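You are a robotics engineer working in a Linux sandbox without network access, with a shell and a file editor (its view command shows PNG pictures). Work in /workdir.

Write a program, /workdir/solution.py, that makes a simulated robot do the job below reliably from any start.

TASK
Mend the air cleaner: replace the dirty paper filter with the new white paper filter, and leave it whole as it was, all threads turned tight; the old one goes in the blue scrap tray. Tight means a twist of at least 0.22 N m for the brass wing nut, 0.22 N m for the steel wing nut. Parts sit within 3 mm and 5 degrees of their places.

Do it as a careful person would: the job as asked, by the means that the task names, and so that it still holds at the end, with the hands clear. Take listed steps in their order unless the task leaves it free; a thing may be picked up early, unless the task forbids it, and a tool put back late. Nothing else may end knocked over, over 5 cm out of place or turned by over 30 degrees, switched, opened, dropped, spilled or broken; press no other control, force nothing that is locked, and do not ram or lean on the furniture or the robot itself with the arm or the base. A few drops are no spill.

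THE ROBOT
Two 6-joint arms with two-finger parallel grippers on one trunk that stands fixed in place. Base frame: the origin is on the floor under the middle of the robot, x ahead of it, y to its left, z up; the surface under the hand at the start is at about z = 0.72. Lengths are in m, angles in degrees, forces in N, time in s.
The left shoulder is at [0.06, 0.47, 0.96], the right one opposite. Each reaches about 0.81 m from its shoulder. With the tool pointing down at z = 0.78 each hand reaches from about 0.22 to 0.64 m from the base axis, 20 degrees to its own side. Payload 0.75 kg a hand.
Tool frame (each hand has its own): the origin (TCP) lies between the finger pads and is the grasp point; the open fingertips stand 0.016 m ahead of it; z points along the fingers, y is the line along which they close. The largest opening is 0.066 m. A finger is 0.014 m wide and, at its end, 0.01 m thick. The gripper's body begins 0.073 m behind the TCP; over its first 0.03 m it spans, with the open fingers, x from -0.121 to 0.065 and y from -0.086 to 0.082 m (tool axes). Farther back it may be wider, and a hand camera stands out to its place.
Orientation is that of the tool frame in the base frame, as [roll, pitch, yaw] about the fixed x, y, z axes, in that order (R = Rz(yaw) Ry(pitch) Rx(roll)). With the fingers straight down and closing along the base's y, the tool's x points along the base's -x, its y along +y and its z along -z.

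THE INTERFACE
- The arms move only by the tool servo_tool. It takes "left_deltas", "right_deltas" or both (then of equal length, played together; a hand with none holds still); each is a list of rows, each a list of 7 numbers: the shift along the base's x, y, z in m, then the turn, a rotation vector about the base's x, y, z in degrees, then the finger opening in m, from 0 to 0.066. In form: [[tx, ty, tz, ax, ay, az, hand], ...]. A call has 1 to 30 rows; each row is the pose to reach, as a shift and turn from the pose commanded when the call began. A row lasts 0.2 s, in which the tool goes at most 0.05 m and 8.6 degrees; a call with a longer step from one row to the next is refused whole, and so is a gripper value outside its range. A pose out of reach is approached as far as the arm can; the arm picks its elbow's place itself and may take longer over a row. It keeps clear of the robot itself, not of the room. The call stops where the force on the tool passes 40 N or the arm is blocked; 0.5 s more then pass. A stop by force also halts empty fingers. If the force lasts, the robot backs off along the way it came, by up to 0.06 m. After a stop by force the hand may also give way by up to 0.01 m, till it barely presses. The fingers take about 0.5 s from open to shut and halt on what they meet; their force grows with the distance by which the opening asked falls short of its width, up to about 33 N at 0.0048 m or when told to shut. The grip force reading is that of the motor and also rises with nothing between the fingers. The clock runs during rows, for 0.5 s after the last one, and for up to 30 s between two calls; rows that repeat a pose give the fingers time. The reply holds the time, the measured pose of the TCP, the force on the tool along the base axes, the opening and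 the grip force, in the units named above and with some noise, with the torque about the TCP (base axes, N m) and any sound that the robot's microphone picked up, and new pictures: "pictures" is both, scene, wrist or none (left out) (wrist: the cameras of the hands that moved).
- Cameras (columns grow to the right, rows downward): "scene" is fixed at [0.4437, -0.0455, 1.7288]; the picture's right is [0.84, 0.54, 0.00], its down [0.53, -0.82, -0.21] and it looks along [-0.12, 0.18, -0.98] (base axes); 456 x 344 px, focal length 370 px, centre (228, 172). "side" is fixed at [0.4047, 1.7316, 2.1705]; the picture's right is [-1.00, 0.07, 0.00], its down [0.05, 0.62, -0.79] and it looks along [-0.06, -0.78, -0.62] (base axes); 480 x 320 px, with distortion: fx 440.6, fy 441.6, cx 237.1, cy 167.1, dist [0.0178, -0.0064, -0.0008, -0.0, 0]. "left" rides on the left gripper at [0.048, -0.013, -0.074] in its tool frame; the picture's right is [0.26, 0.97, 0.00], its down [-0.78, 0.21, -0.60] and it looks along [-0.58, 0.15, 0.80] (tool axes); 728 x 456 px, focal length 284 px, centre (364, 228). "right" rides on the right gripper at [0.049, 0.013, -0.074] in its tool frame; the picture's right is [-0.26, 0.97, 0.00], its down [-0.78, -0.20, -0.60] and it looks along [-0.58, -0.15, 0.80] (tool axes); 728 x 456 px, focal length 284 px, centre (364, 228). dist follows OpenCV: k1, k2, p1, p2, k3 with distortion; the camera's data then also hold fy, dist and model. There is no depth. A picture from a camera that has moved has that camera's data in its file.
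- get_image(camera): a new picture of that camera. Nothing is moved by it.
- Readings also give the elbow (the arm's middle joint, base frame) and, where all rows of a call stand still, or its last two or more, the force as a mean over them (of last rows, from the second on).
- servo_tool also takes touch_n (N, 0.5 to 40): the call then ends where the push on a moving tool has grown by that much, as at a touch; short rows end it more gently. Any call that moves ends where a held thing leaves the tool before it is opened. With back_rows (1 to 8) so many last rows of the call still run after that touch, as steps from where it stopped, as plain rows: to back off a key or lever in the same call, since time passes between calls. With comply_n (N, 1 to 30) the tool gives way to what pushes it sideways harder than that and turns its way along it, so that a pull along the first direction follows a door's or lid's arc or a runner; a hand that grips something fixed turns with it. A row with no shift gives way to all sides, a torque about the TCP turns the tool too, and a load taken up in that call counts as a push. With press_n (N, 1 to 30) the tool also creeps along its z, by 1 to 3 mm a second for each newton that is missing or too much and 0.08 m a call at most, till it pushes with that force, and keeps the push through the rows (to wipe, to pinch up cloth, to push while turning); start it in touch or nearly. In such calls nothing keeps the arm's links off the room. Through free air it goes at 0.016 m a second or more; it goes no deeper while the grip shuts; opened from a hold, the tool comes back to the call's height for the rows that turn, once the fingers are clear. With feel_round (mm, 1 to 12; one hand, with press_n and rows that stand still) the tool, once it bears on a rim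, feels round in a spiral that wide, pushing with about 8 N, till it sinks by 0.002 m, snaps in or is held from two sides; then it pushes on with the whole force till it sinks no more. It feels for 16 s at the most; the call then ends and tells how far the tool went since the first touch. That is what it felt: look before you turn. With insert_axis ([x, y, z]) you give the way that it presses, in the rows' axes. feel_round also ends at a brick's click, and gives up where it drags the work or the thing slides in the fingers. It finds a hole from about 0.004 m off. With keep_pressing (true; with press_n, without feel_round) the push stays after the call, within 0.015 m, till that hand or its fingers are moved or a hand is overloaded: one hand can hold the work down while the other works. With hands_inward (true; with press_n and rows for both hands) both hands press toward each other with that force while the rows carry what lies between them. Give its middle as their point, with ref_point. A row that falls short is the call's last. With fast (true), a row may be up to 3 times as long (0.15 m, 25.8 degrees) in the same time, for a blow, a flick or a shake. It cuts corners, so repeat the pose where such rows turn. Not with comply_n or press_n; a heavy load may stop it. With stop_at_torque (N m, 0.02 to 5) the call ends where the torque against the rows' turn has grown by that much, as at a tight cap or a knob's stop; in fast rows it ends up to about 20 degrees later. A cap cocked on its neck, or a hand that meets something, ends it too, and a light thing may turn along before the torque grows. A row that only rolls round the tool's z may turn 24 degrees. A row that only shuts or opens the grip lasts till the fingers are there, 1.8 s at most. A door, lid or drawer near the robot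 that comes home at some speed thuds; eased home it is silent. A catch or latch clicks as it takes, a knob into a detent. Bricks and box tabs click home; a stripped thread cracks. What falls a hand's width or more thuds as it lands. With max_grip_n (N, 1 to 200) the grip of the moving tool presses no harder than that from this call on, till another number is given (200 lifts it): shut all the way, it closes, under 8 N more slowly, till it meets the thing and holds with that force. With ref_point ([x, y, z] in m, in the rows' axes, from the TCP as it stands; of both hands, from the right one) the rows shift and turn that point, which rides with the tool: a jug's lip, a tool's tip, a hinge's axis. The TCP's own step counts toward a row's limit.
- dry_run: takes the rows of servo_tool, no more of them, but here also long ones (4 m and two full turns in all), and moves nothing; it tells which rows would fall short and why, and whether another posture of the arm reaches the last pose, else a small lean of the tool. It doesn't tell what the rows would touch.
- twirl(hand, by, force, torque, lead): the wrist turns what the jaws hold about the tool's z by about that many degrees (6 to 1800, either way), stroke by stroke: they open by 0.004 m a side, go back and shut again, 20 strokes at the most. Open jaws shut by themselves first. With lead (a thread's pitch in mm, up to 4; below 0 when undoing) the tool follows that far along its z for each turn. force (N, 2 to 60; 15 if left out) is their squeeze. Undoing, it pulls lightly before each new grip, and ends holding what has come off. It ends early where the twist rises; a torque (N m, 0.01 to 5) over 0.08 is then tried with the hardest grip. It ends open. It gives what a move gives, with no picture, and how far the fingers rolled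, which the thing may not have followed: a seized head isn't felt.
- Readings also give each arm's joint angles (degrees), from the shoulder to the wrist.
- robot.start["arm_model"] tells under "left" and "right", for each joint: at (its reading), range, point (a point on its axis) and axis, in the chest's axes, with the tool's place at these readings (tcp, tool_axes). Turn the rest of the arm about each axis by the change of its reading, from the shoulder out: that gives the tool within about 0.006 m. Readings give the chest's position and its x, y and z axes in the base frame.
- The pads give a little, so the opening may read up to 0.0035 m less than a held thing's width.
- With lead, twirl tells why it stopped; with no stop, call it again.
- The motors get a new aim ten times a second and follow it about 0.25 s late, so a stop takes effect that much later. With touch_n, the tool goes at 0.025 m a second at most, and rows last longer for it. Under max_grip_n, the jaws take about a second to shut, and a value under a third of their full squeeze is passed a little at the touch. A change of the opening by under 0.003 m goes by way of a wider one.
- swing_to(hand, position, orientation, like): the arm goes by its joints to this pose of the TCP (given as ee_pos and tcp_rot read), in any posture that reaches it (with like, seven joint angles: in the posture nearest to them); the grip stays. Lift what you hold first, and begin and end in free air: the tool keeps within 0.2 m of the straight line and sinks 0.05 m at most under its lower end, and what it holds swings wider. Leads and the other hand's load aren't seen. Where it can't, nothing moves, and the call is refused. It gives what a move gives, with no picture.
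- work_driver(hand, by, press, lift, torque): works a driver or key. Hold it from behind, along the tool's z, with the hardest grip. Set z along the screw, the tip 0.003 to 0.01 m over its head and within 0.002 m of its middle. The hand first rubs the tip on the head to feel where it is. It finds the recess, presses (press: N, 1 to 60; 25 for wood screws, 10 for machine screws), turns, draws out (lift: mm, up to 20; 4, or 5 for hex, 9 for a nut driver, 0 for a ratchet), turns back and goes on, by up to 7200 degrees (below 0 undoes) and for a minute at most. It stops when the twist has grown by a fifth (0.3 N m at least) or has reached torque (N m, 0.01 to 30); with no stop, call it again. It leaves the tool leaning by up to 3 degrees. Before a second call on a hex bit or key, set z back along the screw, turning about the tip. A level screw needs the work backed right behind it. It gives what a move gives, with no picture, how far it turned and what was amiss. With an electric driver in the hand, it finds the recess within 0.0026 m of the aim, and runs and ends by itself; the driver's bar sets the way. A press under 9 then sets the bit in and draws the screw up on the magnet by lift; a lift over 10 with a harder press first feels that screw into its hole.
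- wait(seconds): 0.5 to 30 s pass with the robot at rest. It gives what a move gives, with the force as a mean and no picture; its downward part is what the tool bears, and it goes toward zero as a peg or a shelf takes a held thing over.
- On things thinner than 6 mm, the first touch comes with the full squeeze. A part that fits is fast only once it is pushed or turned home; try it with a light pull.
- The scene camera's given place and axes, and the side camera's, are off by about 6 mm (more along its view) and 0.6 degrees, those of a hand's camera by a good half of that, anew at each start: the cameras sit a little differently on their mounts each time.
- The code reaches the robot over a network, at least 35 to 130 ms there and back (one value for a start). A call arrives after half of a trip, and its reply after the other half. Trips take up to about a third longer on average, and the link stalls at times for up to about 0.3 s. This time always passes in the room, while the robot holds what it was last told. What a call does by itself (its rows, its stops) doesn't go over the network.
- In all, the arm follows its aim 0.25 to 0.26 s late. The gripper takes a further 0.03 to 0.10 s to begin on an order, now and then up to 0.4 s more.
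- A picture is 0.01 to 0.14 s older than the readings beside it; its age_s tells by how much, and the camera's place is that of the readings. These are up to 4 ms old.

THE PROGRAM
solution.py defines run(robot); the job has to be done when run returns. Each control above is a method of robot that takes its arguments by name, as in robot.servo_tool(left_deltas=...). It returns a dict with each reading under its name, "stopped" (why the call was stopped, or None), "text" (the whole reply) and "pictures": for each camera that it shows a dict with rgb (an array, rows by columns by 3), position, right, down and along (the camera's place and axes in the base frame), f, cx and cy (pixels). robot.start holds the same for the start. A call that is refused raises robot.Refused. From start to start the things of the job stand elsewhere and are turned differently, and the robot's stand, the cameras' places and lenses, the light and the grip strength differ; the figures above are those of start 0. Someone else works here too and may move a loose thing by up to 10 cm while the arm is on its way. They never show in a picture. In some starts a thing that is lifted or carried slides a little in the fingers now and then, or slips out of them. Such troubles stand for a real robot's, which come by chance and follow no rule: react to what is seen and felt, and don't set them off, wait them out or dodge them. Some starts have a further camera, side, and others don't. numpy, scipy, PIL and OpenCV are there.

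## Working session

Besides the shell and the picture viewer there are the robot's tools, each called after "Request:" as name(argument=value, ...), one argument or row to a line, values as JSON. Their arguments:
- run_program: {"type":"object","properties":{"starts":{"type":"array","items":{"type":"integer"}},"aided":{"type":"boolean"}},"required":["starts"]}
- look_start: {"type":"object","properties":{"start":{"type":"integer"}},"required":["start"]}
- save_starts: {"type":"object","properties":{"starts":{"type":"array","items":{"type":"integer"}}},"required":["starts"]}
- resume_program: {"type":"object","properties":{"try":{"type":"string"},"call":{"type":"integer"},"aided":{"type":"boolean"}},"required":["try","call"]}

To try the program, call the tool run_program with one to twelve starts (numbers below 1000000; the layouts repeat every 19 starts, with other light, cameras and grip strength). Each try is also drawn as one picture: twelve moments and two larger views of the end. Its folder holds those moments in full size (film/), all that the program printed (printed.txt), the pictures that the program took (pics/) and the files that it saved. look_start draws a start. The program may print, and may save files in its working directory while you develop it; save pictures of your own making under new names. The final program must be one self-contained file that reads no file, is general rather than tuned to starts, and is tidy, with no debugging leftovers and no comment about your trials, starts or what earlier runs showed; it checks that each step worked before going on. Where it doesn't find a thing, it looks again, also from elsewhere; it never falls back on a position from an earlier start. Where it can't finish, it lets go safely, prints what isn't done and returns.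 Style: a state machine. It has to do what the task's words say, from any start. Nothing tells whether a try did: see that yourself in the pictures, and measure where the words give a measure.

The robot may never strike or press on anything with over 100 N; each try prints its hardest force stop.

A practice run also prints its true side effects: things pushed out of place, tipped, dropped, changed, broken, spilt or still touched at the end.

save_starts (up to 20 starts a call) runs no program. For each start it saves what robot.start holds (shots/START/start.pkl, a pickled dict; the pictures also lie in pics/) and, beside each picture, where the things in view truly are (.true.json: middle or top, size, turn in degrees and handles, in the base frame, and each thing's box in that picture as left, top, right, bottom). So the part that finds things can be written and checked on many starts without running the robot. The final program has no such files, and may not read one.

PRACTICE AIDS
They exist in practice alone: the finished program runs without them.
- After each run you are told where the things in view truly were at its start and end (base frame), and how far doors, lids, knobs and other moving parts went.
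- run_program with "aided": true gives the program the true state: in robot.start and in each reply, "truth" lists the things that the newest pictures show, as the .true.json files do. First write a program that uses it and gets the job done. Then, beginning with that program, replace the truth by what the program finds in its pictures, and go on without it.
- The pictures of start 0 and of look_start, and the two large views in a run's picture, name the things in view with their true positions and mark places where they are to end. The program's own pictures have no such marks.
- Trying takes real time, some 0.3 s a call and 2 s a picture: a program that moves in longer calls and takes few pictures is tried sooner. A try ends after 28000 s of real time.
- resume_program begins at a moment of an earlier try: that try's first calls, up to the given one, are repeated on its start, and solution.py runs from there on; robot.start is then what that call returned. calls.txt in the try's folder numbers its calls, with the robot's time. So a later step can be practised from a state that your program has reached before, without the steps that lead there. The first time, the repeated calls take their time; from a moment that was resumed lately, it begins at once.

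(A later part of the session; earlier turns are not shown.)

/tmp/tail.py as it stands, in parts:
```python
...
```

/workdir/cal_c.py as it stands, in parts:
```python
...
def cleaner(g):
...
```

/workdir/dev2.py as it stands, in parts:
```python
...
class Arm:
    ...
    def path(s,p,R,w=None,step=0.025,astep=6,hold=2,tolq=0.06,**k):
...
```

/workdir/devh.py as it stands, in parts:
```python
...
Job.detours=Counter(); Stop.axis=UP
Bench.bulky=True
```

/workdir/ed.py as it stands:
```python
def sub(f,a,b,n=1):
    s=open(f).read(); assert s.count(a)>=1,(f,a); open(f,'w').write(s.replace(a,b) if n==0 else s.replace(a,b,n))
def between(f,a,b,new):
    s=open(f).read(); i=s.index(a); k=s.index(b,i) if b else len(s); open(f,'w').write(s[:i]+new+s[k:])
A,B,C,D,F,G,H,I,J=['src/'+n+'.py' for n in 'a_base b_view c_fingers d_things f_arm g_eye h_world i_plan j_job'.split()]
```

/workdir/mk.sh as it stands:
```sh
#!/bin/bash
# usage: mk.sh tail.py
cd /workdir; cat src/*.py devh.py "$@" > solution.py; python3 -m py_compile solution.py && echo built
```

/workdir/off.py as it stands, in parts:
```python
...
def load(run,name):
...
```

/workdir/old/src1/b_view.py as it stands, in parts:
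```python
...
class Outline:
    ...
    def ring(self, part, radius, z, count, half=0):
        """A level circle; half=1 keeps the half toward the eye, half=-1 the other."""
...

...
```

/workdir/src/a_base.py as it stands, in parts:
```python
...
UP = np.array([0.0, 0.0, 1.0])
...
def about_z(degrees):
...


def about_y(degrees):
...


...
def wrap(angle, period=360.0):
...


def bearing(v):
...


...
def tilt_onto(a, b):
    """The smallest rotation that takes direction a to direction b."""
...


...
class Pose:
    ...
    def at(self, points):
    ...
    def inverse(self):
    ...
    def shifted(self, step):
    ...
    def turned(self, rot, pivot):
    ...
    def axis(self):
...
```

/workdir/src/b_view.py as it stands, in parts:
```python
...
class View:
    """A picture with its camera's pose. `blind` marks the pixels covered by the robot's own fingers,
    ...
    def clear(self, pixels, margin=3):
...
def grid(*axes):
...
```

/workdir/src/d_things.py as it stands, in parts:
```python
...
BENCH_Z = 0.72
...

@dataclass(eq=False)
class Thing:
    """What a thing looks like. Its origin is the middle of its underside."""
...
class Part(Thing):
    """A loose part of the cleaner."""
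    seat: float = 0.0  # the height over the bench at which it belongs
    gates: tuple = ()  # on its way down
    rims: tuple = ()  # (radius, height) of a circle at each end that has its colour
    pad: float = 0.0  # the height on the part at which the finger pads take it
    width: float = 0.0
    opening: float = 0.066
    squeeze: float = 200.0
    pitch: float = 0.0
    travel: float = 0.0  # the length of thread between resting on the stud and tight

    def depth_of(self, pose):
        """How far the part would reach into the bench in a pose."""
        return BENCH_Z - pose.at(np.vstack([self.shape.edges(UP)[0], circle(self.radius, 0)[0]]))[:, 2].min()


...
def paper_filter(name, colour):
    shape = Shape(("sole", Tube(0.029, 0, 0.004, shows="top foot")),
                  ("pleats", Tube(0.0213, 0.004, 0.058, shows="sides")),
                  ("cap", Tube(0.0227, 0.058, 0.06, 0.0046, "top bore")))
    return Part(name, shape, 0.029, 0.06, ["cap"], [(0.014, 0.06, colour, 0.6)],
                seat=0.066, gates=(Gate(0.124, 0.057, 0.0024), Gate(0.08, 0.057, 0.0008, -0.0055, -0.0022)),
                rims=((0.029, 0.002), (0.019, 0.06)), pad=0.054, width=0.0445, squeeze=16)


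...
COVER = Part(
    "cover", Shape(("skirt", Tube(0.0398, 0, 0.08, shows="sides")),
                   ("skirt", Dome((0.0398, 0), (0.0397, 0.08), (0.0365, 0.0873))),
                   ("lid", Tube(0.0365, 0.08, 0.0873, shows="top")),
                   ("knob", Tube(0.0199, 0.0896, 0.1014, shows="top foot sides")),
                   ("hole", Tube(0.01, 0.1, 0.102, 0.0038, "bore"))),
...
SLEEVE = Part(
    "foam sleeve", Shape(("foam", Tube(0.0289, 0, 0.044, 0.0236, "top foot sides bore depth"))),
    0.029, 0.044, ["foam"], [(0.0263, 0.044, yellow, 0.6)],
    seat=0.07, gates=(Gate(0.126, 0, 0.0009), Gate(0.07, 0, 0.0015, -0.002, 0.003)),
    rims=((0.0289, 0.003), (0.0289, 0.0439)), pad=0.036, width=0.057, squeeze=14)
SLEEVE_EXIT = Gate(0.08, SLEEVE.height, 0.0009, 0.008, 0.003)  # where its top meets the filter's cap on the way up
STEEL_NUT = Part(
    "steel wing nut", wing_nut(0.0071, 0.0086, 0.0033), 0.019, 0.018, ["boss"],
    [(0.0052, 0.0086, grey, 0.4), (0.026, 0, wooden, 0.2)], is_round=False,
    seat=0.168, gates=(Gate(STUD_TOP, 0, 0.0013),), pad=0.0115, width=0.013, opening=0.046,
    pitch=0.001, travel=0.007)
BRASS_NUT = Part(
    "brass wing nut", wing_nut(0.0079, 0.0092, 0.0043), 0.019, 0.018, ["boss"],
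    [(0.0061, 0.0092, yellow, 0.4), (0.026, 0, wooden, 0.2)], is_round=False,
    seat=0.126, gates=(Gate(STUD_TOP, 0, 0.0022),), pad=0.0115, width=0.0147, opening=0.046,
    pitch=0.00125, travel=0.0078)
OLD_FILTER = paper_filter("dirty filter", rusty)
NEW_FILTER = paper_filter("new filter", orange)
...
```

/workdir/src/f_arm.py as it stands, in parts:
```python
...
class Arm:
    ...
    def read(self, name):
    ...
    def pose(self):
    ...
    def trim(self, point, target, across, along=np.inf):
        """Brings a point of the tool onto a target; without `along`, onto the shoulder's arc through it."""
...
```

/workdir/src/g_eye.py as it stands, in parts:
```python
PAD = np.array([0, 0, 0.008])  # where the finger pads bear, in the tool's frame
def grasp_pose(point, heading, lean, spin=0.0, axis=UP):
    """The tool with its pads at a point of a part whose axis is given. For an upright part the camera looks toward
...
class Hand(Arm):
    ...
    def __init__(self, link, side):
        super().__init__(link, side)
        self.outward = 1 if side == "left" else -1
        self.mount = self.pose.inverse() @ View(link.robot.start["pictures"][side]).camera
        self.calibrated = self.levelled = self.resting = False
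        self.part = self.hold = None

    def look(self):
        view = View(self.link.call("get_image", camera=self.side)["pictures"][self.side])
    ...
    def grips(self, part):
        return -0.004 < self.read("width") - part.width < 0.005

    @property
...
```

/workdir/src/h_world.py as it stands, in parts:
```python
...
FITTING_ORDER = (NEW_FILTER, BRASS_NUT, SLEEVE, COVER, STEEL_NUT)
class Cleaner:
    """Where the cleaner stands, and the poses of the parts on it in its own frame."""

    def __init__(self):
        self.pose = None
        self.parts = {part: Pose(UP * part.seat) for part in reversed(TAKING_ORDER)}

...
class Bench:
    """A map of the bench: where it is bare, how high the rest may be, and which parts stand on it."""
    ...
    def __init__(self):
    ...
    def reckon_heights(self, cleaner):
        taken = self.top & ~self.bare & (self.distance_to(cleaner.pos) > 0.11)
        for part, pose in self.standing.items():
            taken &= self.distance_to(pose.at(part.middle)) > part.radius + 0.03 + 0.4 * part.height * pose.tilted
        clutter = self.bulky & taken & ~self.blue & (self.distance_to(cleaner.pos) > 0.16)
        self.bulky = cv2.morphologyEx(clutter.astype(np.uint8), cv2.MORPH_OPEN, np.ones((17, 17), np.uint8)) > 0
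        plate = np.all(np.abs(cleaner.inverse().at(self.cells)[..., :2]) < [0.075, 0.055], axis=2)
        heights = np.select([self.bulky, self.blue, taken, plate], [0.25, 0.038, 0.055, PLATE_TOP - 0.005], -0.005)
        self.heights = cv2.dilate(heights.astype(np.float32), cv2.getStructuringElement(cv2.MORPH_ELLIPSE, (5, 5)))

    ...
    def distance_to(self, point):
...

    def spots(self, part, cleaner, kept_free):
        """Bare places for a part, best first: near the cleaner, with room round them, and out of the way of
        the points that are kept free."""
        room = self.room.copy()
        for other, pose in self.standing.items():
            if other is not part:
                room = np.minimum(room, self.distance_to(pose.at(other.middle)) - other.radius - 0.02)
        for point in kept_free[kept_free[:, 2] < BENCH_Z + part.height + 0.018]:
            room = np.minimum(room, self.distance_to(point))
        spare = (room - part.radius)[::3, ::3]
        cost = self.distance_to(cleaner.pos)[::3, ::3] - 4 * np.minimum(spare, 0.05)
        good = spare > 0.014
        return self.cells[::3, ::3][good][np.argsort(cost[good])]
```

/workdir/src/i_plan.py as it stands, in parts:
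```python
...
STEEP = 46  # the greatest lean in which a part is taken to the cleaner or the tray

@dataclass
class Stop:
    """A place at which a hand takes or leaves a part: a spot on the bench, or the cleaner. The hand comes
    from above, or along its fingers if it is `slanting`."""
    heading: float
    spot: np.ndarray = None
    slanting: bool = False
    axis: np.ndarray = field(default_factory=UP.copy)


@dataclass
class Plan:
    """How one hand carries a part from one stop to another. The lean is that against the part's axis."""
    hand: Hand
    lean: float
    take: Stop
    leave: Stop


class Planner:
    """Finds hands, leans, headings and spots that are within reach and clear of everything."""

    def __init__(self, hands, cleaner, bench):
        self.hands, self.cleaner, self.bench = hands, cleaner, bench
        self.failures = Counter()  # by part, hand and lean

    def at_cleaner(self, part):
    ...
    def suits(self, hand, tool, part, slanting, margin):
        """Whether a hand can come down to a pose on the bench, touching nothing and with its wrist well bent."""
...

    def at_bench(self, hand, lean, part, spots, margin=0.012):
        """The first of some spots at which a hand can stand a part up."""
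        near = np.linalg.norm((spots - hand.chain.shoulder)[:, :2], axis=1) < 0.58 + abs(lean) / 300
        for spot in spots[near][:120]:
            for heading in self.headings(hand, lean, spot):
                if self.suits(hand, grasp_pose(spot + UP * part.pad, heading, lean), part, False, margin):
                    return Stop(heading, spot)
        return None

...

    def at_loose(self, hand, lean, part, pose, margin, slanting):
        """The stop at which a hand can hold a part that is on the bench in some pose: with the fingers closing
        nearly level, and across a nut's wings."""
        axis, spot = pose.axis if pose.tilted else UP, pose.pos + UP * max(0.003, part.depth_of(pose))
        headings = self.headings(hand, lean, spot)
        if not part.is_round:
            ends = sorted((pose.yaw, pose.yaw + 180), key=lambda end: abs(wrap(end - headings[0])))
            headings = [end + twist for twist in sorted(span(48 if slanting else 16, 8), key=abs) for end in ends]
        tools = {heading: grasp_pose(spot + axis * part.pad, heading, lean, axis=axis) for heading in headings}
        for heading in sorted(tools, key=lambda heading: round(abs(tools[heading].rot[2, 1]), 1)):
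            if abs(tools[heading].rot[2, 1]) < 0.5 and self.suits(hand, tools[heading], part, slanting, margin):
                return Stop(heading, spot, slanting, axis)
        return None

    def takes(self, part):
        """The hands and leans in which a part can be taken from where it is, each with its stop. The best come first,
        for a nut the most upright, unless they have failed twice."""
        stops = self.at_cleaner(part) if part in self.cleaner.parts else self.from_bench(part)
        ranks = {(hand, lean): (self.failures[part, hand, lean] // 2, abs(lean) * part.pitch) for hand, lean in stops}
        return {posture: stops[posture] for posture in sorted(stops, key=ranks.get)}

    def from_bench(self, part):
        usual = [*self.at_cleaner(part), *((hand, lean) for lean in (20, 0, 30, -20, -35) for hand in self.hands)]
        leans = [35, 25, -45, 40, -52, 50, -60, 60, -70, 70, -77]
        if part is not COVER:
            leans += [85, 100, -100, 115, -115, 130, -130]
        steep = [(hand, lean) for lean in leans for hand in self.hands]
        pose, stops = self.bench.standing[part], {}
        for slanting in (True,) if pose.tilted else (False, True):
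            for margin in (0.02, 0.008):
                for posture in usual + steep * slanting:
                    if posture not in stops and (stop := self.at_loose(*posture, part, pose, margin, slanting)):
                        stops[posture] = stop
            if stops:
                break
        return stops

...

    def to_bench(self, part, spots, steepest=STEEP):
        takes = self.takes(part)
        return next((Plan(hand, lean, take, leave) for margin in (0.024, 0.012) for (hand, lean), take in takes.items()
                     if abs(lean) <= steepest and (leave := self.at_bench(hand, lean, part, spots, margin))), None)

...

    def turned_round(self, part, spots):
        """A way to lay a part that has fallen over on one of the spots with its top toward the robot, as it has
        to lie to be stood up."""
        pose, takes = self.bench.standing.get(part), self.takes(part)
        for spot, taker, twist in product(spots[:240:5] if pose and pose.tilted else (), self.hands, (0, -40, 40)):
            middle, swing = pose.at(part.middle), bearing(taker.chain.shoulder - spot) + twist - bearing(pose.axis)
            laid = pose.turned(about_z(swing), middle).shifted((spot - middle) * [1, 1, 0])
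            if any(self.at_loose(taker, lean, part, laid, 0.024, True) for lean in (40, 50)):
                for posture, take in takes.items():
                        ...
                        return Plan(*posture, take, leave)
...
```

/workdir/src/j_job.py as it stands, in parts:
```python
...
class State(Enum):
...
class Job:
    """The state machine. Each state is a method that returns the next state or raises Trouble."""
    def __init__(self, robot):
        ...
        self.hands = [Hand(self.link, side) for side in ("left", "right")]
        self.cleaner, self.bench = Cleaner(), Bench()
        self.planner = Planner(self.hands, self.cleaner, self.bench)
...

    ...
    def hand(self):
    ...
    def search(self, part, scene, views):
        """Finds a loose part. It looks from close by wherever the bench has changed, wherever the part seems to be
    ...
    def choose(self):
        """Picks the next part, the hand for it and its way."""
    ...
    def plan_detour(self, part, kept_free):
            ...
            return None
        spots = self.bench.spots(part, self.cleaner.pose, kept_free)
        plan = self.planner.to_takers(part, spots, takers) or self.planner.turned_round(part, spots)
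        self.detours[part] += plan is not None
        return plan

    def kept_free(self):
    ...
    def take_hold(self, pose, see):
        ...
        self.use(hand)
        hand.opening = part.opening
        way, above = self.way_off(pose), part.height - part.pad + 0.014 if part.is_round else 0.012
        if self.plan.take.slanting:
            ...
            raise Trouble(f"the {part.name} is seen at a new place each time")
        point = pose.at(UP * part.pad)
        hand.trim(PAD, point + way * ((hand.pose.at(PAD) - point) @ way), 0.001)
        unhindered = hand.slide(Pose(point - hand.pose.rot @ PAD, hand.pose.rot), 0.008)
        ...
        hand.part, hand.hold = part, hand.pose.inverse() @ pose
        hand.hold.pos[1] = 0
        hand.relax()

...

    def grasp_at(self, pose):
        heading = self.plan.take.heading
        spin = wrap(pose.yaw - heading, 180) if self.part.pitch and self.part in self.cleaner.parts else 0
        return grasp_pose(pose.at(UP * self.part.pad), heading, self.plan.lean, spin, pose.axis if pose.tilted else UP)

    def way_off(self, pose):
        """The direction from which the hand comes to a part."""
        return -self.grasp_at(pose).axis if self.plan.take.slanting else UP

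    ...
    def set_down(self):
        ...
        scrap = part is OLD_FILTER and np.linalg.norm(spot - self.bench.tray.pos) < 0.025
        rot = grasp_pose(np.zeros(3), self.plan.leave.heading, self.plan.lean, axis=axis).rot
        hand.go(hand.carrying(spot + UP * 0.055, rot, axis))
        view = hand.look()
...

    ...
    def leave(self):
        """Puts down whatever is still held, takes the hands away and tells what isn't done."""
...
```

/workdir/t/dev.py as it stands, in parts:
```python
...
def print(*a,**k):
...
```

```bash
cd /workdir && cat > t/plib.py <<'EOF'
exec(open('/workdir/off.py').read())
import time,re
def step(j):
    s=j.choose(); p,part=j.plan,j.part
    if s is State.LEAVE: return None
    j.cleaner.parts.pop(part,None); j.bench.standing.pop(part,None)
    if p.leave.spot is None: j.cleaner.parts[part]=Pose(UP*part.seat); j.finished.add(part); w='C'
    else:
        j.bench.standing[part]=Pose(p.leave.spot,tilt_onto(UP,p.leave.axis)@about_z(p.leave.heading)); w=f'{p.leave.spot[0]:.2f},{p.leave.spot[1]:.2f}'+'_'*int(p.leave.axis[2]<0.9)
        if part is OLD_FILTER and np.linalg.norm(p.leave.spot-j.bench.tray.pos)<0.025: j.finished.add(part); w='T'
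    return f"{part.name[:2]}:{p.hand.side[0]}{p.lean}{'S'*p.take.slanting}h{wrap(p.take.heading):.0f}>{w}"+(f"h{wrap(p.leave.heading):.0f}" if len(w)>1 else '')
def snap(j): return dict(j.cleaner.parts),dict(j.bench.standing),set(j.finished),Counter(j.detours),j.part
def back(j,s): j.cleaner.parts,j.bench.standing,j.finished,j.detours,j.part=dict(s[0]),dict(s[1]),set(s[2]),Counter(s[3]),s[4]
def layout(lay):
    for d in sorted(sum((glob.glob(f'/workdir/runs/{r}*') for r in ('049','047','043','040','039')),[]),reverse=True):
        run=os.path.basename(d)
        if int(run.split('start')[1])%19!=lay: continue
        f=sorted(glob.glob(d+'/ck_*CHOOSE.pkl'),key=lambda s:int(s.split('ck_')[1].split('_')[0]))[0]
        j=load(run,f.split('ck_')[1][:-4]); j.bench.reckon_heights(j.cleaner.pose); j.surveyed=True; j.failed=State.SURVEY; j.detours=Counter(); j.planner.failures=Counter()
        j.bench.room = cv2.distanceTransform(np.pad(j.bench.bare, 1).astype(np.uint8), cv2.DIST_L2, 5)[1:-1, 1:-1] * 0.005
        if len(j.cleaner.parts)==5: return j
def free(j,part,p):
    i,k=np.round((p[:2]-[Bench.XS[0],Bench.YS[0]])/0.005).astype(int)
    return not (i<0 or i>=len(Bench.XS) or j.bench.room[i,k]<part.radius+0.01 or any(np.linalg.norm(P.pos[:2]-p[:2])<q.radius+part.radius+0.015 for q,P in j.bench.standing.items() if q is not part))
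def finish(j,part,most=4):
    out=[]
    for n in range(most):
        try: out.append(step(j))
        except Trouble: return 'X',out
        if part in j.finished: return str(n),out
    return 'L',out
EOF
cat > /tmp/q.py <<'EOF'
exec(open('/workdir/t/plib.py').read())
j=layout(int(sys.argv[1])); t=time.time()
while NEW_FILTER not in j.finished: print(step(j),end=' ')
print(time.time()-t); part=BRASS_NUT; s0=snap(j); pose=j.bench.standing[part]
for a in eval(sys.argv[2]):
  for yaw in (0,60,120):
    back(j,s0); p=pose.pos+about_z(a)[:,0]*0.09; j.bench.standing[part]=Pose(p,about_z(yaw)); t=time.time()
    print(a,yaw,p[:2].round(2),*finish(j,part),f'{time.time()-t:.0f}s',flush=True)
EOF
timeout 100 python3 /tmp/q.py 11 "(40,320)" > tmp/c1.txt 2>&1 & timeout 100 python3 /tmp/q.py 8 "(280,320)" > tmp/c2.txt 2>&1; wait; cat tmp/c1.txt tmp/c2.txt
```

```text
st:l0h-55>0.45,0.21h-35 co:l20h100>0.55,0.28h134 fo:l20h100>0.42,0.36h122 br:l0h-55>0.49,0.10h4 di:r20h-144>T ne:l20h102>C 6.088581562042236
40 0 [0.56 0.16] 1 ['br:l-35h16>0.52,0.07h-71', 'br:l-8h-55>C'] 2s
40 60 [0.56 0.16] 0 ['br:l-10h44>C'] 0s
40 120 [0.56 0.16] 0 ['br:l-2h-68>C'] 0s
320 0 [0.56 0.04] 1 ['br:l-35Sh-24>0.52,0.07h-71', 'br:l-8h-55>C'] 5s
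320 60 [0.56 0.04] 1 ['br:l-35Sh-72>0.52,0.07h-71', 'br:l-8h-55>C'] 5s
320 120 [0.56 0.04] 1 ['br:l-35h-60>0.52,0.07h-71', 'br:l-8h-55>C'] 3s
st:l0h-56>0.43,0.22h-34 co:l20h99>0.49,0.37h142 fo:l20h99>0.28,0.40h92 br:l0h-56>0.43,0.04h-19 di:l20h99>T ne:l20h103>C 7.9137303829193115
280 0 [ 0.45 -0.05] L ['br:r0h0>0.42,-0.02h52', 'br:r0h52>0.42,-0.02h52', 'br:r0h52>0.42,-0.02h52', 'br:r0h52>0.42,-0.02h52'] 22s
280 60 [ 0.45 -0.05] L ['br:r0h60>0.42,-0.02h52', 'br:r0h52>0.42,-0.02h52', 'br:r0h52>0.42,-0.02h52', 'br:r0h52>0.42,-0.02h52'] 17s
280 120 [ 0.45 -0.05] L ['br:r0h120>0.42,-0.02h52', 'br:r0h52>0.42,-0.02h52', 'br:r0h52>0.42,-0.02h52', 'br:r0h52>0.42,-0.02h52'] 18s
320 0 [ 0.5  -0.02] L ['br:r-20h8>0.43,-0.00h37', 'br:r-20h37>0.43,-0.00h37', 'br:r-20h37>0.43,-0.00h37', 'br:r-20h37>0.43,-0.00h37'] 19s
```

```bash
cd /workdir && python3 - <<'EOF'
from ed import *
# spots well within reach
sub(H,'''    def __init__(self):
        self.cells = grid(self.XS, self.YS, [BENCH_Z]).reshape(len(self.XS), len(self.YS), 3)
''','''    def __init__(self, shoulders):
        self.cells = grid(self.XS, self.YS, [BENCH_Z]).reshape(len(self.XS), len(self.YS), 3)
        self.remoteness = np.min([self.distance_to(shoulder) for shoulder in shoulders], axis=0)
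''')
sub(H,'''        """Bare places for a part, best first: near the cleaner, with room round them, and out of the way of
        the points that are kept free."""''','''        """Bare places for a part, best first: near the cleaner, well within reach, with room round them, and out of
        the way of the points that are kept free."""''')
sub(H,'''        cost = self.distance_to(cleaner.pos)[::3, ::3] - 4 * np.minimum(spare, 0.05)
''','''        far = self.distance_to(cleaner.pos) + 2 * np.maximum(self.remoteness - 0.5, 0)
        cost = far[::3, ::3] - 4 * np.minimum(spare, 0.05)
''')
sub(J,'self.cleaner, self.bench = Cleaner(), Bench()','self.cleaner, self.bench = Cleaner(), Bench([hand.chain.shoulder for hand in self.hands])')
# hand-over of nuts
sub(I,'''    def at_bench(self, hand, lean, part, spots, margin=0.012):
        """The first of some spots at which a hand can stand a part up."""
''','''    def at_bench(self, hand, lean, part, spots, margin=0.012, accept=lambda stop: True):
        """The first stop at one of some spots at which a hand can stand a part up."""
''')
sub(I,'''                if self.suits(hand, grasp_pose(spot + UP * part.pad, heading, lean), part, False, margin):
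                    return Stop(heading, spot)
''','''                tool, stop = grasp_pose(spot + UP * part.pad, heading, lean), Stop(heading, spot)
                if self.suits(hand, tool, part, False, margin) and accept(stop):
                    return stop
''')
between(I,'    def to_bench(','    def turned_round','''    def to_bench(self, part, spots, steepest=STEEP, accept=lambda stop: True):
        takes = self.takes(part)
        for margin, ((hand, lean), take) in product((0.024, 0.012), takes.items()):
            if abs(lean) <= steepest and (leave := self.at_bench(hand, lean, part, spots, margin, accept)):
                return Plan(hand, lean, take, leave)
        return None

    def to_takers(self, part, spots, takers):
        """A way to one of the spots at which one of some hands, each with its lean, can take a part on. A nut's wings
        have to point the right way for that."""
        def passes_on(stop):
            left = Pose(stop.spot, about_z(stop.heading))
            return part.is_round or any(self.at_loose(*posture, part, left, 0.02, False) for posture in takers)

        good = [any(self.at_bench(*posture, part, spot[None], 0.02) for posture in takers) for spot in spots[:100]]
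        return self.to_bench(part, spots[:100][good], 90, passes_on)

''')
EOF
cat >> t/plib.py <<'EOF'
_lay0=layout
def layout(lay):
    j=_lay0(lay); j.bench.remoteness=np.min([j.bench.distance_to(h.chain.shoulder) for h in j.hands],axis=0); return j
EOF
cat > t/seq2.py <<'EOF'
exec(open('/workdir/t/plib.py').read())
for lay in eval(sys.argv[1]):
    j=layout(lay); t=time.time(); out=[]
    if len(sys.argv)>2: exec(sys.argv[2])
    for _ in range(18):
        try: w=step(j)
        except Trouble: out.append('STUCK '+j.part.name); break
        if w is None: break
        m=re.search(r'>(\d.\d\d),(-?\d.\d\d)',w); w=re.sub(r'h-?\d+','',w)
        if m: w+='(%d)'%(100*min(np.linalg.norm(h.chain.shoulder[:2]-[float(m[1]),float(m[2])]) for h in j.hands))
        out.append(w)
    print(lay,f'{time.time()-t:.0f}s',len(out),' '.join(w for w in out if not w.endswith('>C') or 'S' in w),flush=True)
EOF
timeout 300 python3 t/seq2.py "range(0,19,2)" > tmp/c1.txt 2>&1 & timeout 300 python3 t/seq2.py "range(1,19,2)" > tmp/c2.txt 2>&1; wait; cat tmp/c1.txt tmp/c2.txt | sort -n
```

```text
0 9s 10 st:l0>0.34,0.19(39) co:l20>0.55,0.36(50) fo:l20>0.55,0.13(59) br:l0>0.45,0.21(46) di:r28>T
1 7s 10 st:l0>0.39,0.27(38) co:l20>0.51,0.31(47) fo:l20>0.40,0.40(34) br:l0>0.40,0.15(46) di:l20>T
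2 7s 10 st:l0>0.42,0.25(42) co:l20>0.49,0.39(43) fo:l20>0.36,0.36(31) br:l0>0.30,0.25(32) di:r28>T
3 7s 10 st:l0>0.45,0.12(52) co:l20>0.31,0.46(25) fo:l20>0.34,0.34(30) br:l0>0.28,0.25(31) di:r20>T
4 9s 10 st:l0>0.48,0.30(45) co:l20>0.55,0.40(49) fo:l20>0.37,0.40(31) br:l0>0.46,0.19(48) di:r20>T
5 7s 10 st:l0>0.48,0.33(44) co:l20>0.49,0.46(43) fo:l20>0.34,0.45(28) br:l0>0.49,0.21(50) di:l20>T
6 8s 10 st:r0>0.54,-0.29(51) co:r20>0.64,-0.26(61) fo:r20>0.48,-0.36(43) br:r0>0.52,-0.15(56) di:r20>T
7 9s 10 st:l0>0.28,0.19(35) co:l20>0.33,0.43(27) fo:l20>0.42,0.33(38) br:l0>0.49,0.22(49) di:r20>T
8 8s 10 st:l0>0.45,0.13(51) co:l20>0.48,0.42(42) fo:l20>0.28,0.40(23) br:l0>0.43,0.24(43) di:l20>T
9 5s 10 st:l0>0.52,0.39(46) co:l20>0.51,0.52(45) fo:l20>0.37,0.48(31) br:l0>0.52,0.27(50) di:l20>T
10 6s 10 st:l0>0.31,0.27(32) co:l20>0.30,0.49(24) fo:l20>0.33,0.37(28) br:l0>0.45,0.16(49) di:l20>T
11 9s 10 st:l0>0.45,0.30(42) co:l20>0.55,0.37(50) fo:l20>0.36,0.39(31) br:l0>0.45,0.19(48) di:r20>T
12 7s 10 st:l0>0.43,0.24(43) co:l20>0.31,0.39(26) fo:l20>0.52,0.31(48) br:l0>0.33,0.21(37) di:r20>T
13 10s 10 st:r0>0.30,-0.05(48) co:l46>0.52,0.25(50) fo:r20>0.58,-0.33(53) br:r0>0.28,0.06(46) di:r20>T
14 8s 10 st:r0>0.57,-0.24(55) co:r20>0.60,-0.14(63) fo:r20>0.37,0.09(49) br:r0>0.55,-0.35(50) di:r20>T
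15 8s 10 st:l0>0.52,0.25(50) co:l20>0.55,0.48(49) fo:l20>0.40,0.45(34) br:l0>0.39,0.24(40) di:l35>T
16 8s 10 st:l0>0.36,0.31(34) co:l20>0.51,0.10(58) fo:l20>0.51,0.28(48) br:l0>0.30,0.21(35) di:r20>T
17 7s 10 st:l-4>0.51,0.25(50) co:l20>0.48,0.39(42) fo:l20>0.55,0.10(61) br:l-4>0.45,0.16(49) di:r20>T
18 5s 10 st:r0>0.54,-0.27(52) co:r20>0.48,-0.36(43) fo:r20>0.64,-0.23(62) br:r0>0.52,-0.15(56) di:r20>T
```

```bash
cd /workdir && python3 - <<'EOF'
from ed import *
sub(I,'''    from above, or along its fingers if it is `slanting`."""''','''    from above, or along its fingers if it is `slanting`. It may hold the part `lower` down than usual."""''')
sub(I,'''    axis: np.ndarray = field(default_factory=UP.copy)
''','''    axis: np.ndarray = field(default_factory=UP.copy)
    lower: float = 0.0
''')
sub(I,'def at_loose(self, hand, lean, part, pose, margin, slanting):','def at_loose(self, hand, lean, part, pose, margin, slanting, lower=0.0):')
sub(I,'''        tools = {heading: grasp_pose(spot + axis * part.pad, heading, lean, axis=axis) for heading in headings}
''','''        point = spot + axis * (part.pad - lower)
        tools = {heading: grasp_pose(point, heading, lean, axis=axis) for heading in headings}
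''')
sub(I,'return Stop(heading, spot, slanting, axis)','return Stop(heading, spot, slanting, axis, lower)')
sub(I,'def takes(self, part):','def takes(self, part, lower=0.0):')
sub(I,'else self.from_bench(part)','else self.from_bench(part, lower)')
sub(I,'def from_bench(self, part):','def from_bench(self, part, lower):')
sub(I,'''                    if posture not in stops and (stop := self.at_loose(*posture, part, pose, margin, slanting)):
                        stops[posture] = stop
''','''                    if stop := stops.get(posture) or self.at_loose(*posture, part, pose, margin, slanting, lower):
                        stops[posture] = stop
''')
between(I,'    def turned_round',None,'''    def turned_round(self, part, spots, lower):
        """A way to lay a part that has fallen over on one of the spots with its top toward the robot, as it has
        to lie to be stood up."""
        pose = self.bench.standing.get(part)
        takes = self.takes(part, lower) if pose and pose.tilted else {}
        for spot, taker, twist in product(spots[:240:5] if takes else (), self.hands, (0, -40, 40)):
            middle, swing = pose.at(part.middle), bearing(taker.chain.shoulder - spot) + twist - bearing(pose.axis)
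            laid = pose.turned(about_z(swing), middle).shifted((spot - middle) * [1, 1, 0])
            if any(self.at_loose(taker, lean, part, laid, 0.024, True) for lean in (40, 50)):
                for posture, take in takes.items():
                    if leave := self.at_loose(*posture, part, laid, 0.012, True, lower):
                        return Plan(*posture, take, leave)
        return None
''')
sub(J,'''        plan = self.planner.to_takers(part, spots, takers) or self.planner.turned_round(part, spots)
''','''        plan = self.planner.to_takers(part, spots, takers)
        for lower in (0, *part.lower_holds):
            plan = plan or self.planner.turned_round(part, spots, lower)
''')
sub(D,'''    width: float = 0.0
''','''    lower_holds: tuple = ()  # how much lower they may take it when it has fallen over
    width: float = 0.0
''')
sub(D,'''rims=((0.029, 0.002), (0.019, 0.06)), pad=0.054, width''','''rims=((0.029, 0.002), (0.019, 0.06)), pad=0.054, lower_holds=(0.016, 0.027), width''')
sub(D,'''pad=0.036, width=0.057''','''pad=0.036, lower_holds=(0.014, 0.028), width=0.057''')
sub(J,'''        point = pose.at(UP * part.pad)
        hand.trim(PAD, point + way''','''        point = self.grasp_at(pose).at(PAD)
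        hand.trim(PAD, point + way''')
sub(J,'''        return grasp_pose(pose.at(UP * self.part.pad), heading, self.plan.lean, spin, pose.axis if pose.tilted else UP)
''','''        point = pose.at(UP * (self.part.pad - self.plan.take.lower))
        return grasp_pose(point, heading, self.plan.lean, spin, pose.axis if pose.tilted else UP)
''')
EOF
awk 'length>120{print FILENAME": "FNR}' src/*.py
cat > t/fall3.py <<'EOF'
exec(open('/workdir/t/plib.py').read())
rng=np.random.default_rng(int(sys.argv[1])); part=OLD_FILTER
def lying(c,ang,z):
    ax=about_z(ang)@about_y(96)@UP; return Pose(np.array([*c[:2],z])-ax*0.03,tilt_onto(UP,ax))
for lay in eval(sys.argv[2]):
    j=layout(lay)
    while j.cleaner.parts.keys()-{OLD_FILTER}: step(j)
    j.cleaner.parts.clear(); s0=snap(j); c0=j.cleaner.pose.pos; n=0
    cases=[(c0+[0.048,-0.063,0],a) for a in (80,95)] if lay==7 else []
    while len(cases)<7:
        c=c0+about_z(rng.uniform(0,360))[:,0]*rng.uniform(0.072,0.11)
        if c[0]>c0[0]-0.05 and all(np.linalg.norm((P.pos-c)[:2])>q.radius+0.04 for q,P in j.bench.standing.items()): cases.append((c,rng.uniform(0,360)))
    for c,a in cases:
        back(j,s0); on=np.all(np.abs(j.cleaner.pose.inverse().at(c)[:2])<[0.09,0.07]); j.bench.standing[part]=lying(c,a,0.746+0.011*on); j.bench.reckon_heights(j.cleaner.pose); t=time.time()
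        nt=[len(j.planner.takes(part,l)) for l in (0,0.016,0.027,0.036)]
        print(lay,((c-c0)[:2]*1000).round(),'cap off',round(wrap(a-bearing(c0-c))),nt,*finish(j,part),f'{time.time()-t:.0f}s',flush=True)
EOF
timeout 200 python3 t/fall3.py 0 "(7,0)" > tmp/c1.txt 2>&1 & timeout 200 python3 t/fall3.py 1 "(3,14)" > tmp/c2.txt 2>&1; wait; cat tmp/c1.txt tmp/c2.txt
```

```text
7 [ 48. -63.] cap off -47 [0, 0, 1, 4] 1 ['di:r-115Sh97>0.51,-0.02_h75', 'di:l35Sh-88>T'] 15s
7 [ 48. -63.] cap off -32 [0, 1, 3, 5] 1 ['di:r-130Sh111>0.51,-0.02_h75', 'di:l35Sh-88>T'] 14s
7 [70. 18.] cap off 98 [0, 0, 0, 0] X [] 17s
7 [ 81. -50.] cap off 114 [3, 3, 1, 1] 2 ['di:r60Sh58>0.48,-0.01_h68', 'di:r50Sh68>0.49,-0.08h-73', 'di:r20h-163>T'] 22s
7 [ 29. -66.] cap off -165 [6, 5, 4, 3] 1 ['di:r50Sh122>0.49,-0.08h-73', 'di:r20h-163>T'] 11s
7 [98. 21.] cap off -129 [6, 3, 5, 4] 1 ['di:l-70Sh72>0.54,0.39h-55', 'di:l-35h-40>T'] 9s
7 [ 60. -70.] cap off -23 [2, 2, 5, 5] 1 ['di:r115Sh-66>0.49,-0.04_h110', 'di:r35Sh65>T'] 13s
0 [69. 69.] cap off 8 [2, 4, 4, 5] L ['di:l115Sh58>0.44,0.47_h-40', 'di:l50Sh-25>0.41,0.42_h-18', 'di:l50Sh-18>0.39,0.42_h-18', 'di:l50Sh-18>0.39,0.42_h-18'] 38s
0 [109.  -2.] cap off 68 [0, 0, 0, 0] X [] 17s
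3 [67. 85.] cap off -120 [2, 1, 2, 4] 1 ['di:l85Sh-70>0.44,-0.08_h-110', 'di:l40Sh-80>T'] 13s
3 [ 20. -81.] cap off 59 [0, 0, 0, 0] X [] 19s
3 [58. 65.] cap off -155 [5, 2, 2, 2] 1 ['di:l-77Sh71>0.46,-0.06h-83', 'di:r20h-160>T'] 12s
3 [-17.  89.] cap off 72 [0, 0, 0, 0] X [] 25s
3 [ 97. -24.] cap off 29 [1, 5, 6, 6] 1 ['di:r85Sh-14>0.44,-0.12_h-103', 'di:l40Sh-112>T'] 19s
3 [-13.  77.] cap off 69 [0, 0, 0, 0] X [] 20s
3 [ 49. -77.] cap off 62 [0, 0, 0, 3] X [] 17s
14 [  1. -78.] cap off -156 [0, 0, 0, 0] X [] 17s
```

```bash
cd /workdir && python3 - <<'EOF'
from ed import *
sub(H,'''    def spots(self, part, cleaner, kept_free):
        """Bare places for a part, best first: near the cleaner, well within reach, with room round them, and out of
        the way of the points that are kept free."""''','''    def spots(self, part, cleaner, kept_free, handy=0.5):
        """Bare places for a part, best first: near the cleaner, at a handy distance from a shoulder, with room round
        them, and out of the way of the points that are kept free."""''')
sub(H,'np.maximum(self.remoteness - 0.5, 0)','np.maximum(self.remoteness - handy, 0)')
sub(J,'''        spots = self.bench.spots(part, self.cleaner.pose, kept_free)
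        plan = self.planner.to_takers''','''        spots = self.bench.spots(part, self.cleaner.pose, kept_free, np.inf)
        plan = self.planner.to_takers''')
sub(D,'''rims=((0.029, 0.002), (0.019, 0.06)), pad=0.054, lower_holds=(0.016, 0.027), width=0.0445, squeeze=16)''','''rims=((0.029, 0.002), (0.019, 0.06)), pad=0.054, lower_holds=(0.016, 0.027, 0.04), width=0.0445,
                squeeze=16)''')
sub(G,'''        self.part = self.hold = None
''','''        self.part = self.hold = None
        self.holds_low = False
''') if 'self.part = self.hold = None' in open(G).read() else None
sub(G,'''        return -0.004 < self.read("width") - part.width < 0.005
''','''        """Whether the opening suits a part. Held low down, it may be held by its widest ring."""
        widest = 2 * part.radius if self.holds_low else part.width
        return part.width - 0.004 < self.read("width") < widest + 0.005
''')
sub(J,'''        hand.opening = part.opening
        way, above''','''        hand.opening, hand.holds_low = part.opening, self.plan.take.lower > 0
        way, above''')
EOF
awk 'length>120{print FILENAME": "FNR}' src/*.py; grep -n holds_low src/*.py
sed -i 's/^Bench.bulky=True/Bench.bulky=True; Hand.holds_low=False; Stop.lower=0.0/' devh.py
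cat > t/moved3.py <<'EOF'
exec(open('/workdir/t/plib.py').read())
rng=np.random.default_rng(0); tot=Counter()
for lay in eval(sys.argv[1]):
    j=layout(lay)
    while not j.fitting: step(j)
    out=[]; t=time.time()
    for part in FITTING_ORDER:
        s0=snap(j); pose=j.bench.standing[part]; o=''
        for a in range(0,360,45):
            back(j,s0); p=pose.pos+about_z(a)[:,0]*0.085
            if not free(j,part,p): o+='.'; continue
            j.bench.standing[part]=Pose(p,about_z(rng.uniform(0,360))); r,_=finish(j,part,3); o+=r; tot[r]+=1
        back(j,s0); out.append(f'{part.name[:2]}({pose.pos[0]:.2f},{pose.pos[1]:.2f}) {o}')
        while part not in j.finished: step(j)
    print(lay,' '.join(out),f'{time.time()-t:.0f}s',flush=True)
print(sorted(tot.items()))
EOF
nohup python3 t/moved3.py "range(19)" > tmp/m1.txt 2>&1 &
ls runs/054_start216/pics | grep scene | head -3; sed -n 296,304p runs/054_start216/calls.txt
```

```text
src/g_eye.py:37:        self.holds_low = False
src/g_eye.py:63:        widest = 2 * part.radius if self.holds_low else part.width
src/j_job.py:232:        hand.opening, hand.holds_low = part.opening, self.plan.take.lower > 0
000_scene.json
000_scene.png
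003_scene.json
296 524.3 s servo_tool
297 524.4 s get_image
298 527.3 s servo_tool
299 528.6 s servo_tool
300 529.4 s servo_tool
301 530.4 s servo_tool
302 532.1 s servo_tool
303 534.5 s swing_to
304 534.6 s get_image
```

Request:
save_starts(
  starts=[216],
)

```text
shots/216: start.pkl, pics/000_scene.true.json, pics/000_right.true.json, pics/000_left.true.json, pics/000_side.true.json
```

```bash
cd /workdir && cat > t/r216.py <<'EOF'
import json
class Proxy:
    def __init__(s,robot,start): s.r=robot; s.start=start; s.Refused=robot.Refused
    def __getattr__(s,n): return getattr(s.r,n)
def rebuild(robot,n,run,cleaner,tray,standing):
    start=pickle.load(open(f'/workdir/shots/{n}/start.pkl','rb'))
    job=Job(Proxy(robot,start)); job.link.readings.update({k:v for k,v in robot.start.items() if k!='pictures'})
    for h in job.hands: h.command=h.meant=h.angles
    j=json.load(open(f'/workdir/runs/{run}/pics/003_scene.json')); j['rgb']=cv2.imread(f'/workdir/runs/{run}/pics/003_scene.png')[:,:,::-1].copy()
    job.first_scene=View(j); job.cleaner.pose=Pose([*cleaner[:2],0.72],about_z(cleaner[2])); job.bench.tray=Pose([*tray[:2],0.72],about_z(tray[2]))
    job.bench.standing={p:Pose([*v[:2],0.72],about_z(v[2])) for p,v in standing.items()}
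    job.bench.bare[(job.bench.XS>cleaner[0]-0.09)]=True
    return job
def run(robot):
    job=rebuild(robot,216,'054_start216',(0.355,0.05,-90),(0.35,-0.15,-90),{NEW_FILTER:(0.375,0.199,0),SLEEVE:(0.315,0.313,0),BRASS_NUT:(0.494,0.099,164),COVER:(0.523,0.329,0),STEEL_NUT:(0.51,0.203,129)})
    job.cleaner.parts={}; job.part=OLD_FILTER; job.failed=State.SET_DOWN
    while job.state is not State.END and not job.fitting and time.time()-_T0<600: job.step()
EOF
./mk.sh t/dev.py t/r216.py
```

```text
built
```

Request:
resume_program(
  try="054_start216",
  call=303,
  aided=true,
)

```text
start 216: the program ran to its end; ended at 535 s after 0 calls; force stops 0; side effects: ac dirty was dropped, not set down; picture: runs/056_start216/film.png
truly, at the start (base frame, m): white paper filter middle [0.375, 0.199, 0.75], turned 95.0 degrees; air cleaner cover middle [0.355, 0.05, 0.837], turned -90.0 degrees; steel wing nut middle [0.355, 0.05, 0.897], turned -90.0 degrees; scrap top [0.35, -0.15, 0.724], turned -90.0 degrees; blue scrap tray middle [0.35, -0.15, 0.735], turned -90.0 degrees; air cleaner base middle [0.355, 0.05, 0.81], turned -90.0 degrees; torch middle [0.595, -0.28, 0.742], turned -90.0 degrees
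truly, at the end (base frame, m): white paper filter middle [0.375, 0.199, 0.75], turned 95.0 degrees; yellow foam sleeve middle [0.315, 0.311, 0.742], turned -84.0 degrees; brass wing nut middle [0.494, 0.099, 0.729], turned 164.0 degrees; air cleaner cover middle [0.519, 0.328, 0.771], turned -51.0 degrees; steel wing nut middle [0.51, 0.203, 0.729], turned 129.0 degrees; dirty paper filter middle [0.327, -0.153, 0.75], turned 8.0 degrees; scrap top [0.35, -0.15, 0.724], turned -90.0 degrees; microfibre cloth middle [0.39, -0.471, 0.723]
truly, parts that move: pliers jaw turns from 0 (shut) to 32 (open) degrees: 0 at the start, 0 to 0 on the way, 0 at the end
```

```bash
cd /workdir && cat tmp/m1.txt; python3 - <<'EOF'
from ed import *
sub(D,'''@dataclass(eq=False)
class Part(Thing):''','''@dataclass
class Grip:
    """How the fingers' place on a part differs from the usual one."""
    lower: float = 0.0
    spin: float = 0.0  # a quarter turn takes the part from end to end
    shallower: float = 0.0


USUAL_GRIP = Grip()


@dataclass(eq=False)
class Part(Thing):''')
sub(D,'''    lower_holds: tuple = ()  # how much lower they may take it when it has fallen over
''','''    other_grips: tuple = ()  # for when it has fallen over and its top can't be got at
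''')
sub(D,'''pad=0.054, lower_holds=(0.016, 0.027, 0.04), width=0.0445,
                squeeze=16)''','''pad=0.054, width=0.0445, squeeze=16,
                other_grips=(Grip(0.016), Grip(0.024, 90, 0.008), Grip(0.024, 90, 0.018), Grip(0.027), Grip(0.04)))''')
sub(D,'''pad=0.036, lower_holds=(0.014, 0.028), width=0.057, squeeze=14)''','''pad=0.036, width=0.057, squeeze=14,
    other_grips=(Grip(0.014), Grip(0.028)))''')
sub(G,'self.holds_low = False','self.usual_grip = True')
sub(G,'''        """Whether the opening suits a part. Held low down, it may be held by its widest ring."""
        widest = 2 * part.radius if self.holds_low else part.width
''','''        """Whether the opening suits a part. In an unusual grip it may be held where it is widest."""
        widest = part.width if self.usual_grip else 2 * part.radius
''')
sub(I,'''    from above, or along its fingers if it is `slanting`. It may hold the part `lower` down than usual."""''','''    from above, or along its fingers if it is `slanting`."""''')
sub(I,'''    lower: float = 0.0
''','')
sub(I,'''    leave: Stop

''','''    leave: Stop
    grip: Grip = field(default_factory=Grip)


def gripping(part, grip, foot, axis, heading, lean):
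    """The tool's pose on a part whose axis goes out from a point."""
    tool = grasp_pose(foot + axis * (part.pad - grip.lower), heading, lean, grip.spin, axis)
    return tool.shifted(-tool.axis * grip.shallower)

''')
sub(I,'slanting, lower=0.0):','slanting, grip=USUAL_GRIP):')
sub(I,'''        point = spot + axis * (part.pad - lower)
        tools = {heading: grasp_pose(point, heading, lean, axis=axis) for heading in headings}
''','''        tools = {heading: gripping(part, grip, spot, axis, heading, lean) for heading in headings}
''')
sub(I,'return Stop(heading, spot, slanting, axis, lower)','return Stop(heading, spot, slanting, axis)')
sub(I,'def takes(self, part, lower=0.0):','def takes(self, part, grip=USUAL_GRIP):')
sub(I,'else self.from_bench(part, lower)','else self.from_bench(part, grip)')
sub(I,'def from_bench(self, part, lower):','def from_bench(self, part, grip):')
sub(I,'''                for posture in usual + steep * slanting:
                    if stop := stops.get(posture) or self.at_loose(*posture, part, pose, margin, slanting, lower):
''','''                for posture in product(self.hands, (90, -90)) if grip.spin else usual + steep * slanting:
                    if stop := stops.get(posture) or self.at_loose(*posture, part, pose, margin, slanting, grip):
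''')
sub(I,'''        for heading in sorted(tools, key=lambda heading: round(abs(tools[heading].rot[2, 1]), 1)):
''','''        tilted_axis = 2 if grip.spin else 1  # of the tool: its z is to be upright, or its y level
        for heading in sorted(tools, key=lambda heading: round(abs(tools[heading].rot[2, 1]), 1)):
''') if False else None
sub(I,'def turned_round(self, part, spots, lower):','def turned_round(self, part, spots, grip):')
sub(I,'self.takes(part, lower) if','self.takes(part, grip) if')
sub(I,'''laid, 0.012, True, lower):
                        return Plan(*posture, take, leave)''','''laid, 0.012, True, grip):
                        return Plan(*posture, take, leave, grip)''')
sub(J,'''        for lower in (0, *part.lower_holds):
            plan = plan or self.planner.turned_round(part, spots, lower)
''','''        for grip in (USUAL_GRIP, *part.other_grips):
            plan = plan or self.planner.turned_round(part, spots, grip)
''')
sub(J,'hand.opening, hand.holds_low = part.opening, self.plan.take.lower > 0','hand.opening, hand.usual_grip = part.opening, self.plan.grip == USUAL_GRIP')
sub(J,'''        hand.hold.pos[1] = 0
''','''        hand.hold.pos[1] -= hand.hold.at(part.middle if self.plan.grip.spin else np.zeros(3))[1]
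''')
between(J,'    def grasp_at(self, pose):','    def way_off','''    def grasp_at(self, pose):
        part, grip, heading = self.part, self.plan.grip, self.plan.take.heading
        if part.pitch and part in self.cleaner.parts:
            grip = Grip(spin=wrap(pose.yaw - heading, 180))
        foot, axis = (pose.pos, pose.axis) if pose.tilted else (pose.at(UP * part.pad) - UP * part.pad, UP)
        return gripping(part, grip, foot, axis, heading, self.plan.lean)

''')
sub(J,'''        rot = grasp_pose(np.zeros(3), self.plan.leave.heading, self.plan.lean, axis=axis).rot
''','''        rot = gripping(part, self.plan.grip, spot, axis, self.plan.leave.heading, self.plan.lean).rot
''')
sub(H,'[0.25, 0.038, 0.055,','[0.25, 0.034, 0.055,')
EOF
sed -i 's/Hand.holds_low=False; Stop.lower=0.0/Hand.usual_grip=True; Plan.grip=USUAL_GRIP/' devh.py
sed -n '/def at_loose/,/return None/p' src/i_plan.py; grep -n "def find_other_spot" -A 10 src/j_job.py
```

```text
0 ne(0.40,0.32) .00000.. br(0.45,0.21) 0100.... fo(0.55,0.13) 0000..00 co(0.55,0.36) 0000.000 st(0.34,0.19) 000..... 9s
1 ne(0.28,0.34) 0.0..... br(0.40,0.15) 00....00 fo(0.40,0.40) 00000... co(0.51,0.31) 0000..00 st(0.39,0.27) 000...10 8s
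2 ne(0.44,0.14) 00....00 br(0.30,0.25) ..01.... fo(0.36,0.36) ..00000. co(0.49,0.39) 00000000 st(0.42,0.25) 00000..0 11s
3 ne(0.43,0.26) 000.0..0 br(0.28,0.25) 0....... fo(0.34,0.34) 00..000. co(0.31,0.46) 0000..00 st(0.45,0.12) 000...00 9s
4 ne(0.35,0.27) .0.0.00. br(0.46,0.19) 00..1.10 fo(0.37,0.40) 000000.0 co(0.55,0.40) 0.000.00 st(0.48,0.30) 0000.000 13s
5 ne(0.35,0.32) .0.0.... br(0.49,0.21) 00.0..00 fo(0.34,0.45) .000.0.0 co(0.49,0.46) 000000.0 st(0.48,0.33) 0000.000 6s
6 ne(0.36,0.21) 000...00 br(0.52,-0.15) X1X....1 fo(0.48,-0.36) 0...0... co(0.64,-0.26) 0000.... st(0.54,-0.29) .00..001 23s
7 ne(0.38,0.20) ...0.... br(0.49,0.22) 000..000 fo(0.42,0.33) 000.0..0 co(0.33,0.43) 000...00 st(0.28,0.19) ..0..... 6s
8 ne(0.32,0.28) .0...... br(0.43,0.24) 111..... fo(0.28,0.40) 0000.... co(0.48,0.42) 00000000 st(0.45,0.13) ..0...0. 12s
9 ne(0.40,0.35) .0.0.0.0 br(0.52,0.27) 00.00.10 fo(0.37,0.48) ..0....0 co(0.51,0.52) 0.0000.0 st(0.52,0.39) 0000.000 9s
10 ne(0.43,0.30) 000....0 br(0.45,0.16) 0000..00 fo(0.33,0.37) 00...0.. co(0.30,0.49) 0000..00 st(0.31,0.27) .001.... 9s
11 ne(0.33,0.26) ...0..0. br(0.45,0.19) 01..0..0 fo(0.36,0.39) 000000.. co(0.55,0.37) 0.000.00 st(0.45,0.30) 0000..00 9s
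12 ne(0.49,0.14) 00....00 br(0.33,0.21) .011.... fo(0.52,0.31) 00000.00 co(0.31,0.39) 000...00 st(0.43,0.24) 000000.. 12s
13 ne(0.36,0.14) 00000.00 br(0.28,0.06) 1.1..... fo(0.58,-0.33) ........ co(0.52,0.25) 00000000 st(0.30,-0.05) ..0..... 9s
14 ne(0.47,0.21) 00000000 br(0.55,-0.35) X0...... fo(0.37,0.09) 000..... co(0.60,-0.14) 000....0 st(0.57,-0.24) X10...00 18s
15 ne(0.44,0.33) 00...... br(0.39,0.24) ..0..... fo(0.40,0.45) .00..... co(0.55,0.48) 0.000000 st(0.52,0.25) 000.0..0 5s
16 ne(0.40,0.20) 0....... br(0.30,0.21) ..0..... fo(0.51,0.28) 00000.00 co(0.51,0.10) 000...00 st(0.36,0.31) 0000000. 7s
17 ne(0.34,0.23) 000...0. br(0.45,0.16) 0.0.0... fo(0.55,0.10) 0000..10 co(0.48,0.39) 000000.0 st(0.51,0.25) 00000000 14s
18 ne(0.54,0.12) 00000.00 br(0.52,-0.15) 111..... fo(0.64,-0.23) X100...0 co(0.48,-0.36) ........ st(0.54,-0.27) 000..X0X 33s
[('0', 397), ('1', 24), ('X', 7)]
    def at_loose(self, hand, lean, part, pose, margin, slanting, grip=USUAL_GRIP):
        """The stop at which a hand can hold a part that is on the bench in some pose: with the fingers closing
        nearly level, and across a nut's wings."""
        axis, spot = pose.axis if pose.tilted else UP, pose.pos + UP * max(0.003, part.depth_of(pose))
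        headings = self.headings(hand, lean, spot)
        if not part.is_round:
            ends = sorted((pose.yaw, pose.yaw + 180), key=lambda end: abs(wrap(end - headings[0])))
            headings = [end + twist for twist in sorted(span(48 if slanting else 16, 8), key=abs) for end in ends]
        tools = {heading: gripping(part, grip, spot, axis, heading, lean) for heading in headings}
        for heading in sorted(tools, key=lambda heading: round(abs(tools[heading].rot[2, 1]), 1)):
            if abs(tools[heading].rot[2, 1]) < 0.5 and self.suits(hand, tools[heading], part, slanting, margin):
                return Stop(heading, spot, slanting, axis)
        return None
544:    def find_other_spot(self):
545-        if self.plan.leave.spot is not None:
546-            self.bench.shun(self.plan.leave.spot)
547-        for kept_free in (self.kept_free(), NO_POINTS):
548-            spots = self.bench.spots(self.part, self.cleaner.pose, kept_free)
549-            if leave := self.planner.at_bench(self.hand, self.plan.lean, self.part, spots):
550-                self.plan.leave = leave
551-                return State.SET_DOWN
552-        raise Trouble(f"there is no room for the {self.part.name}")
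553-
554-    def leave(self):
```

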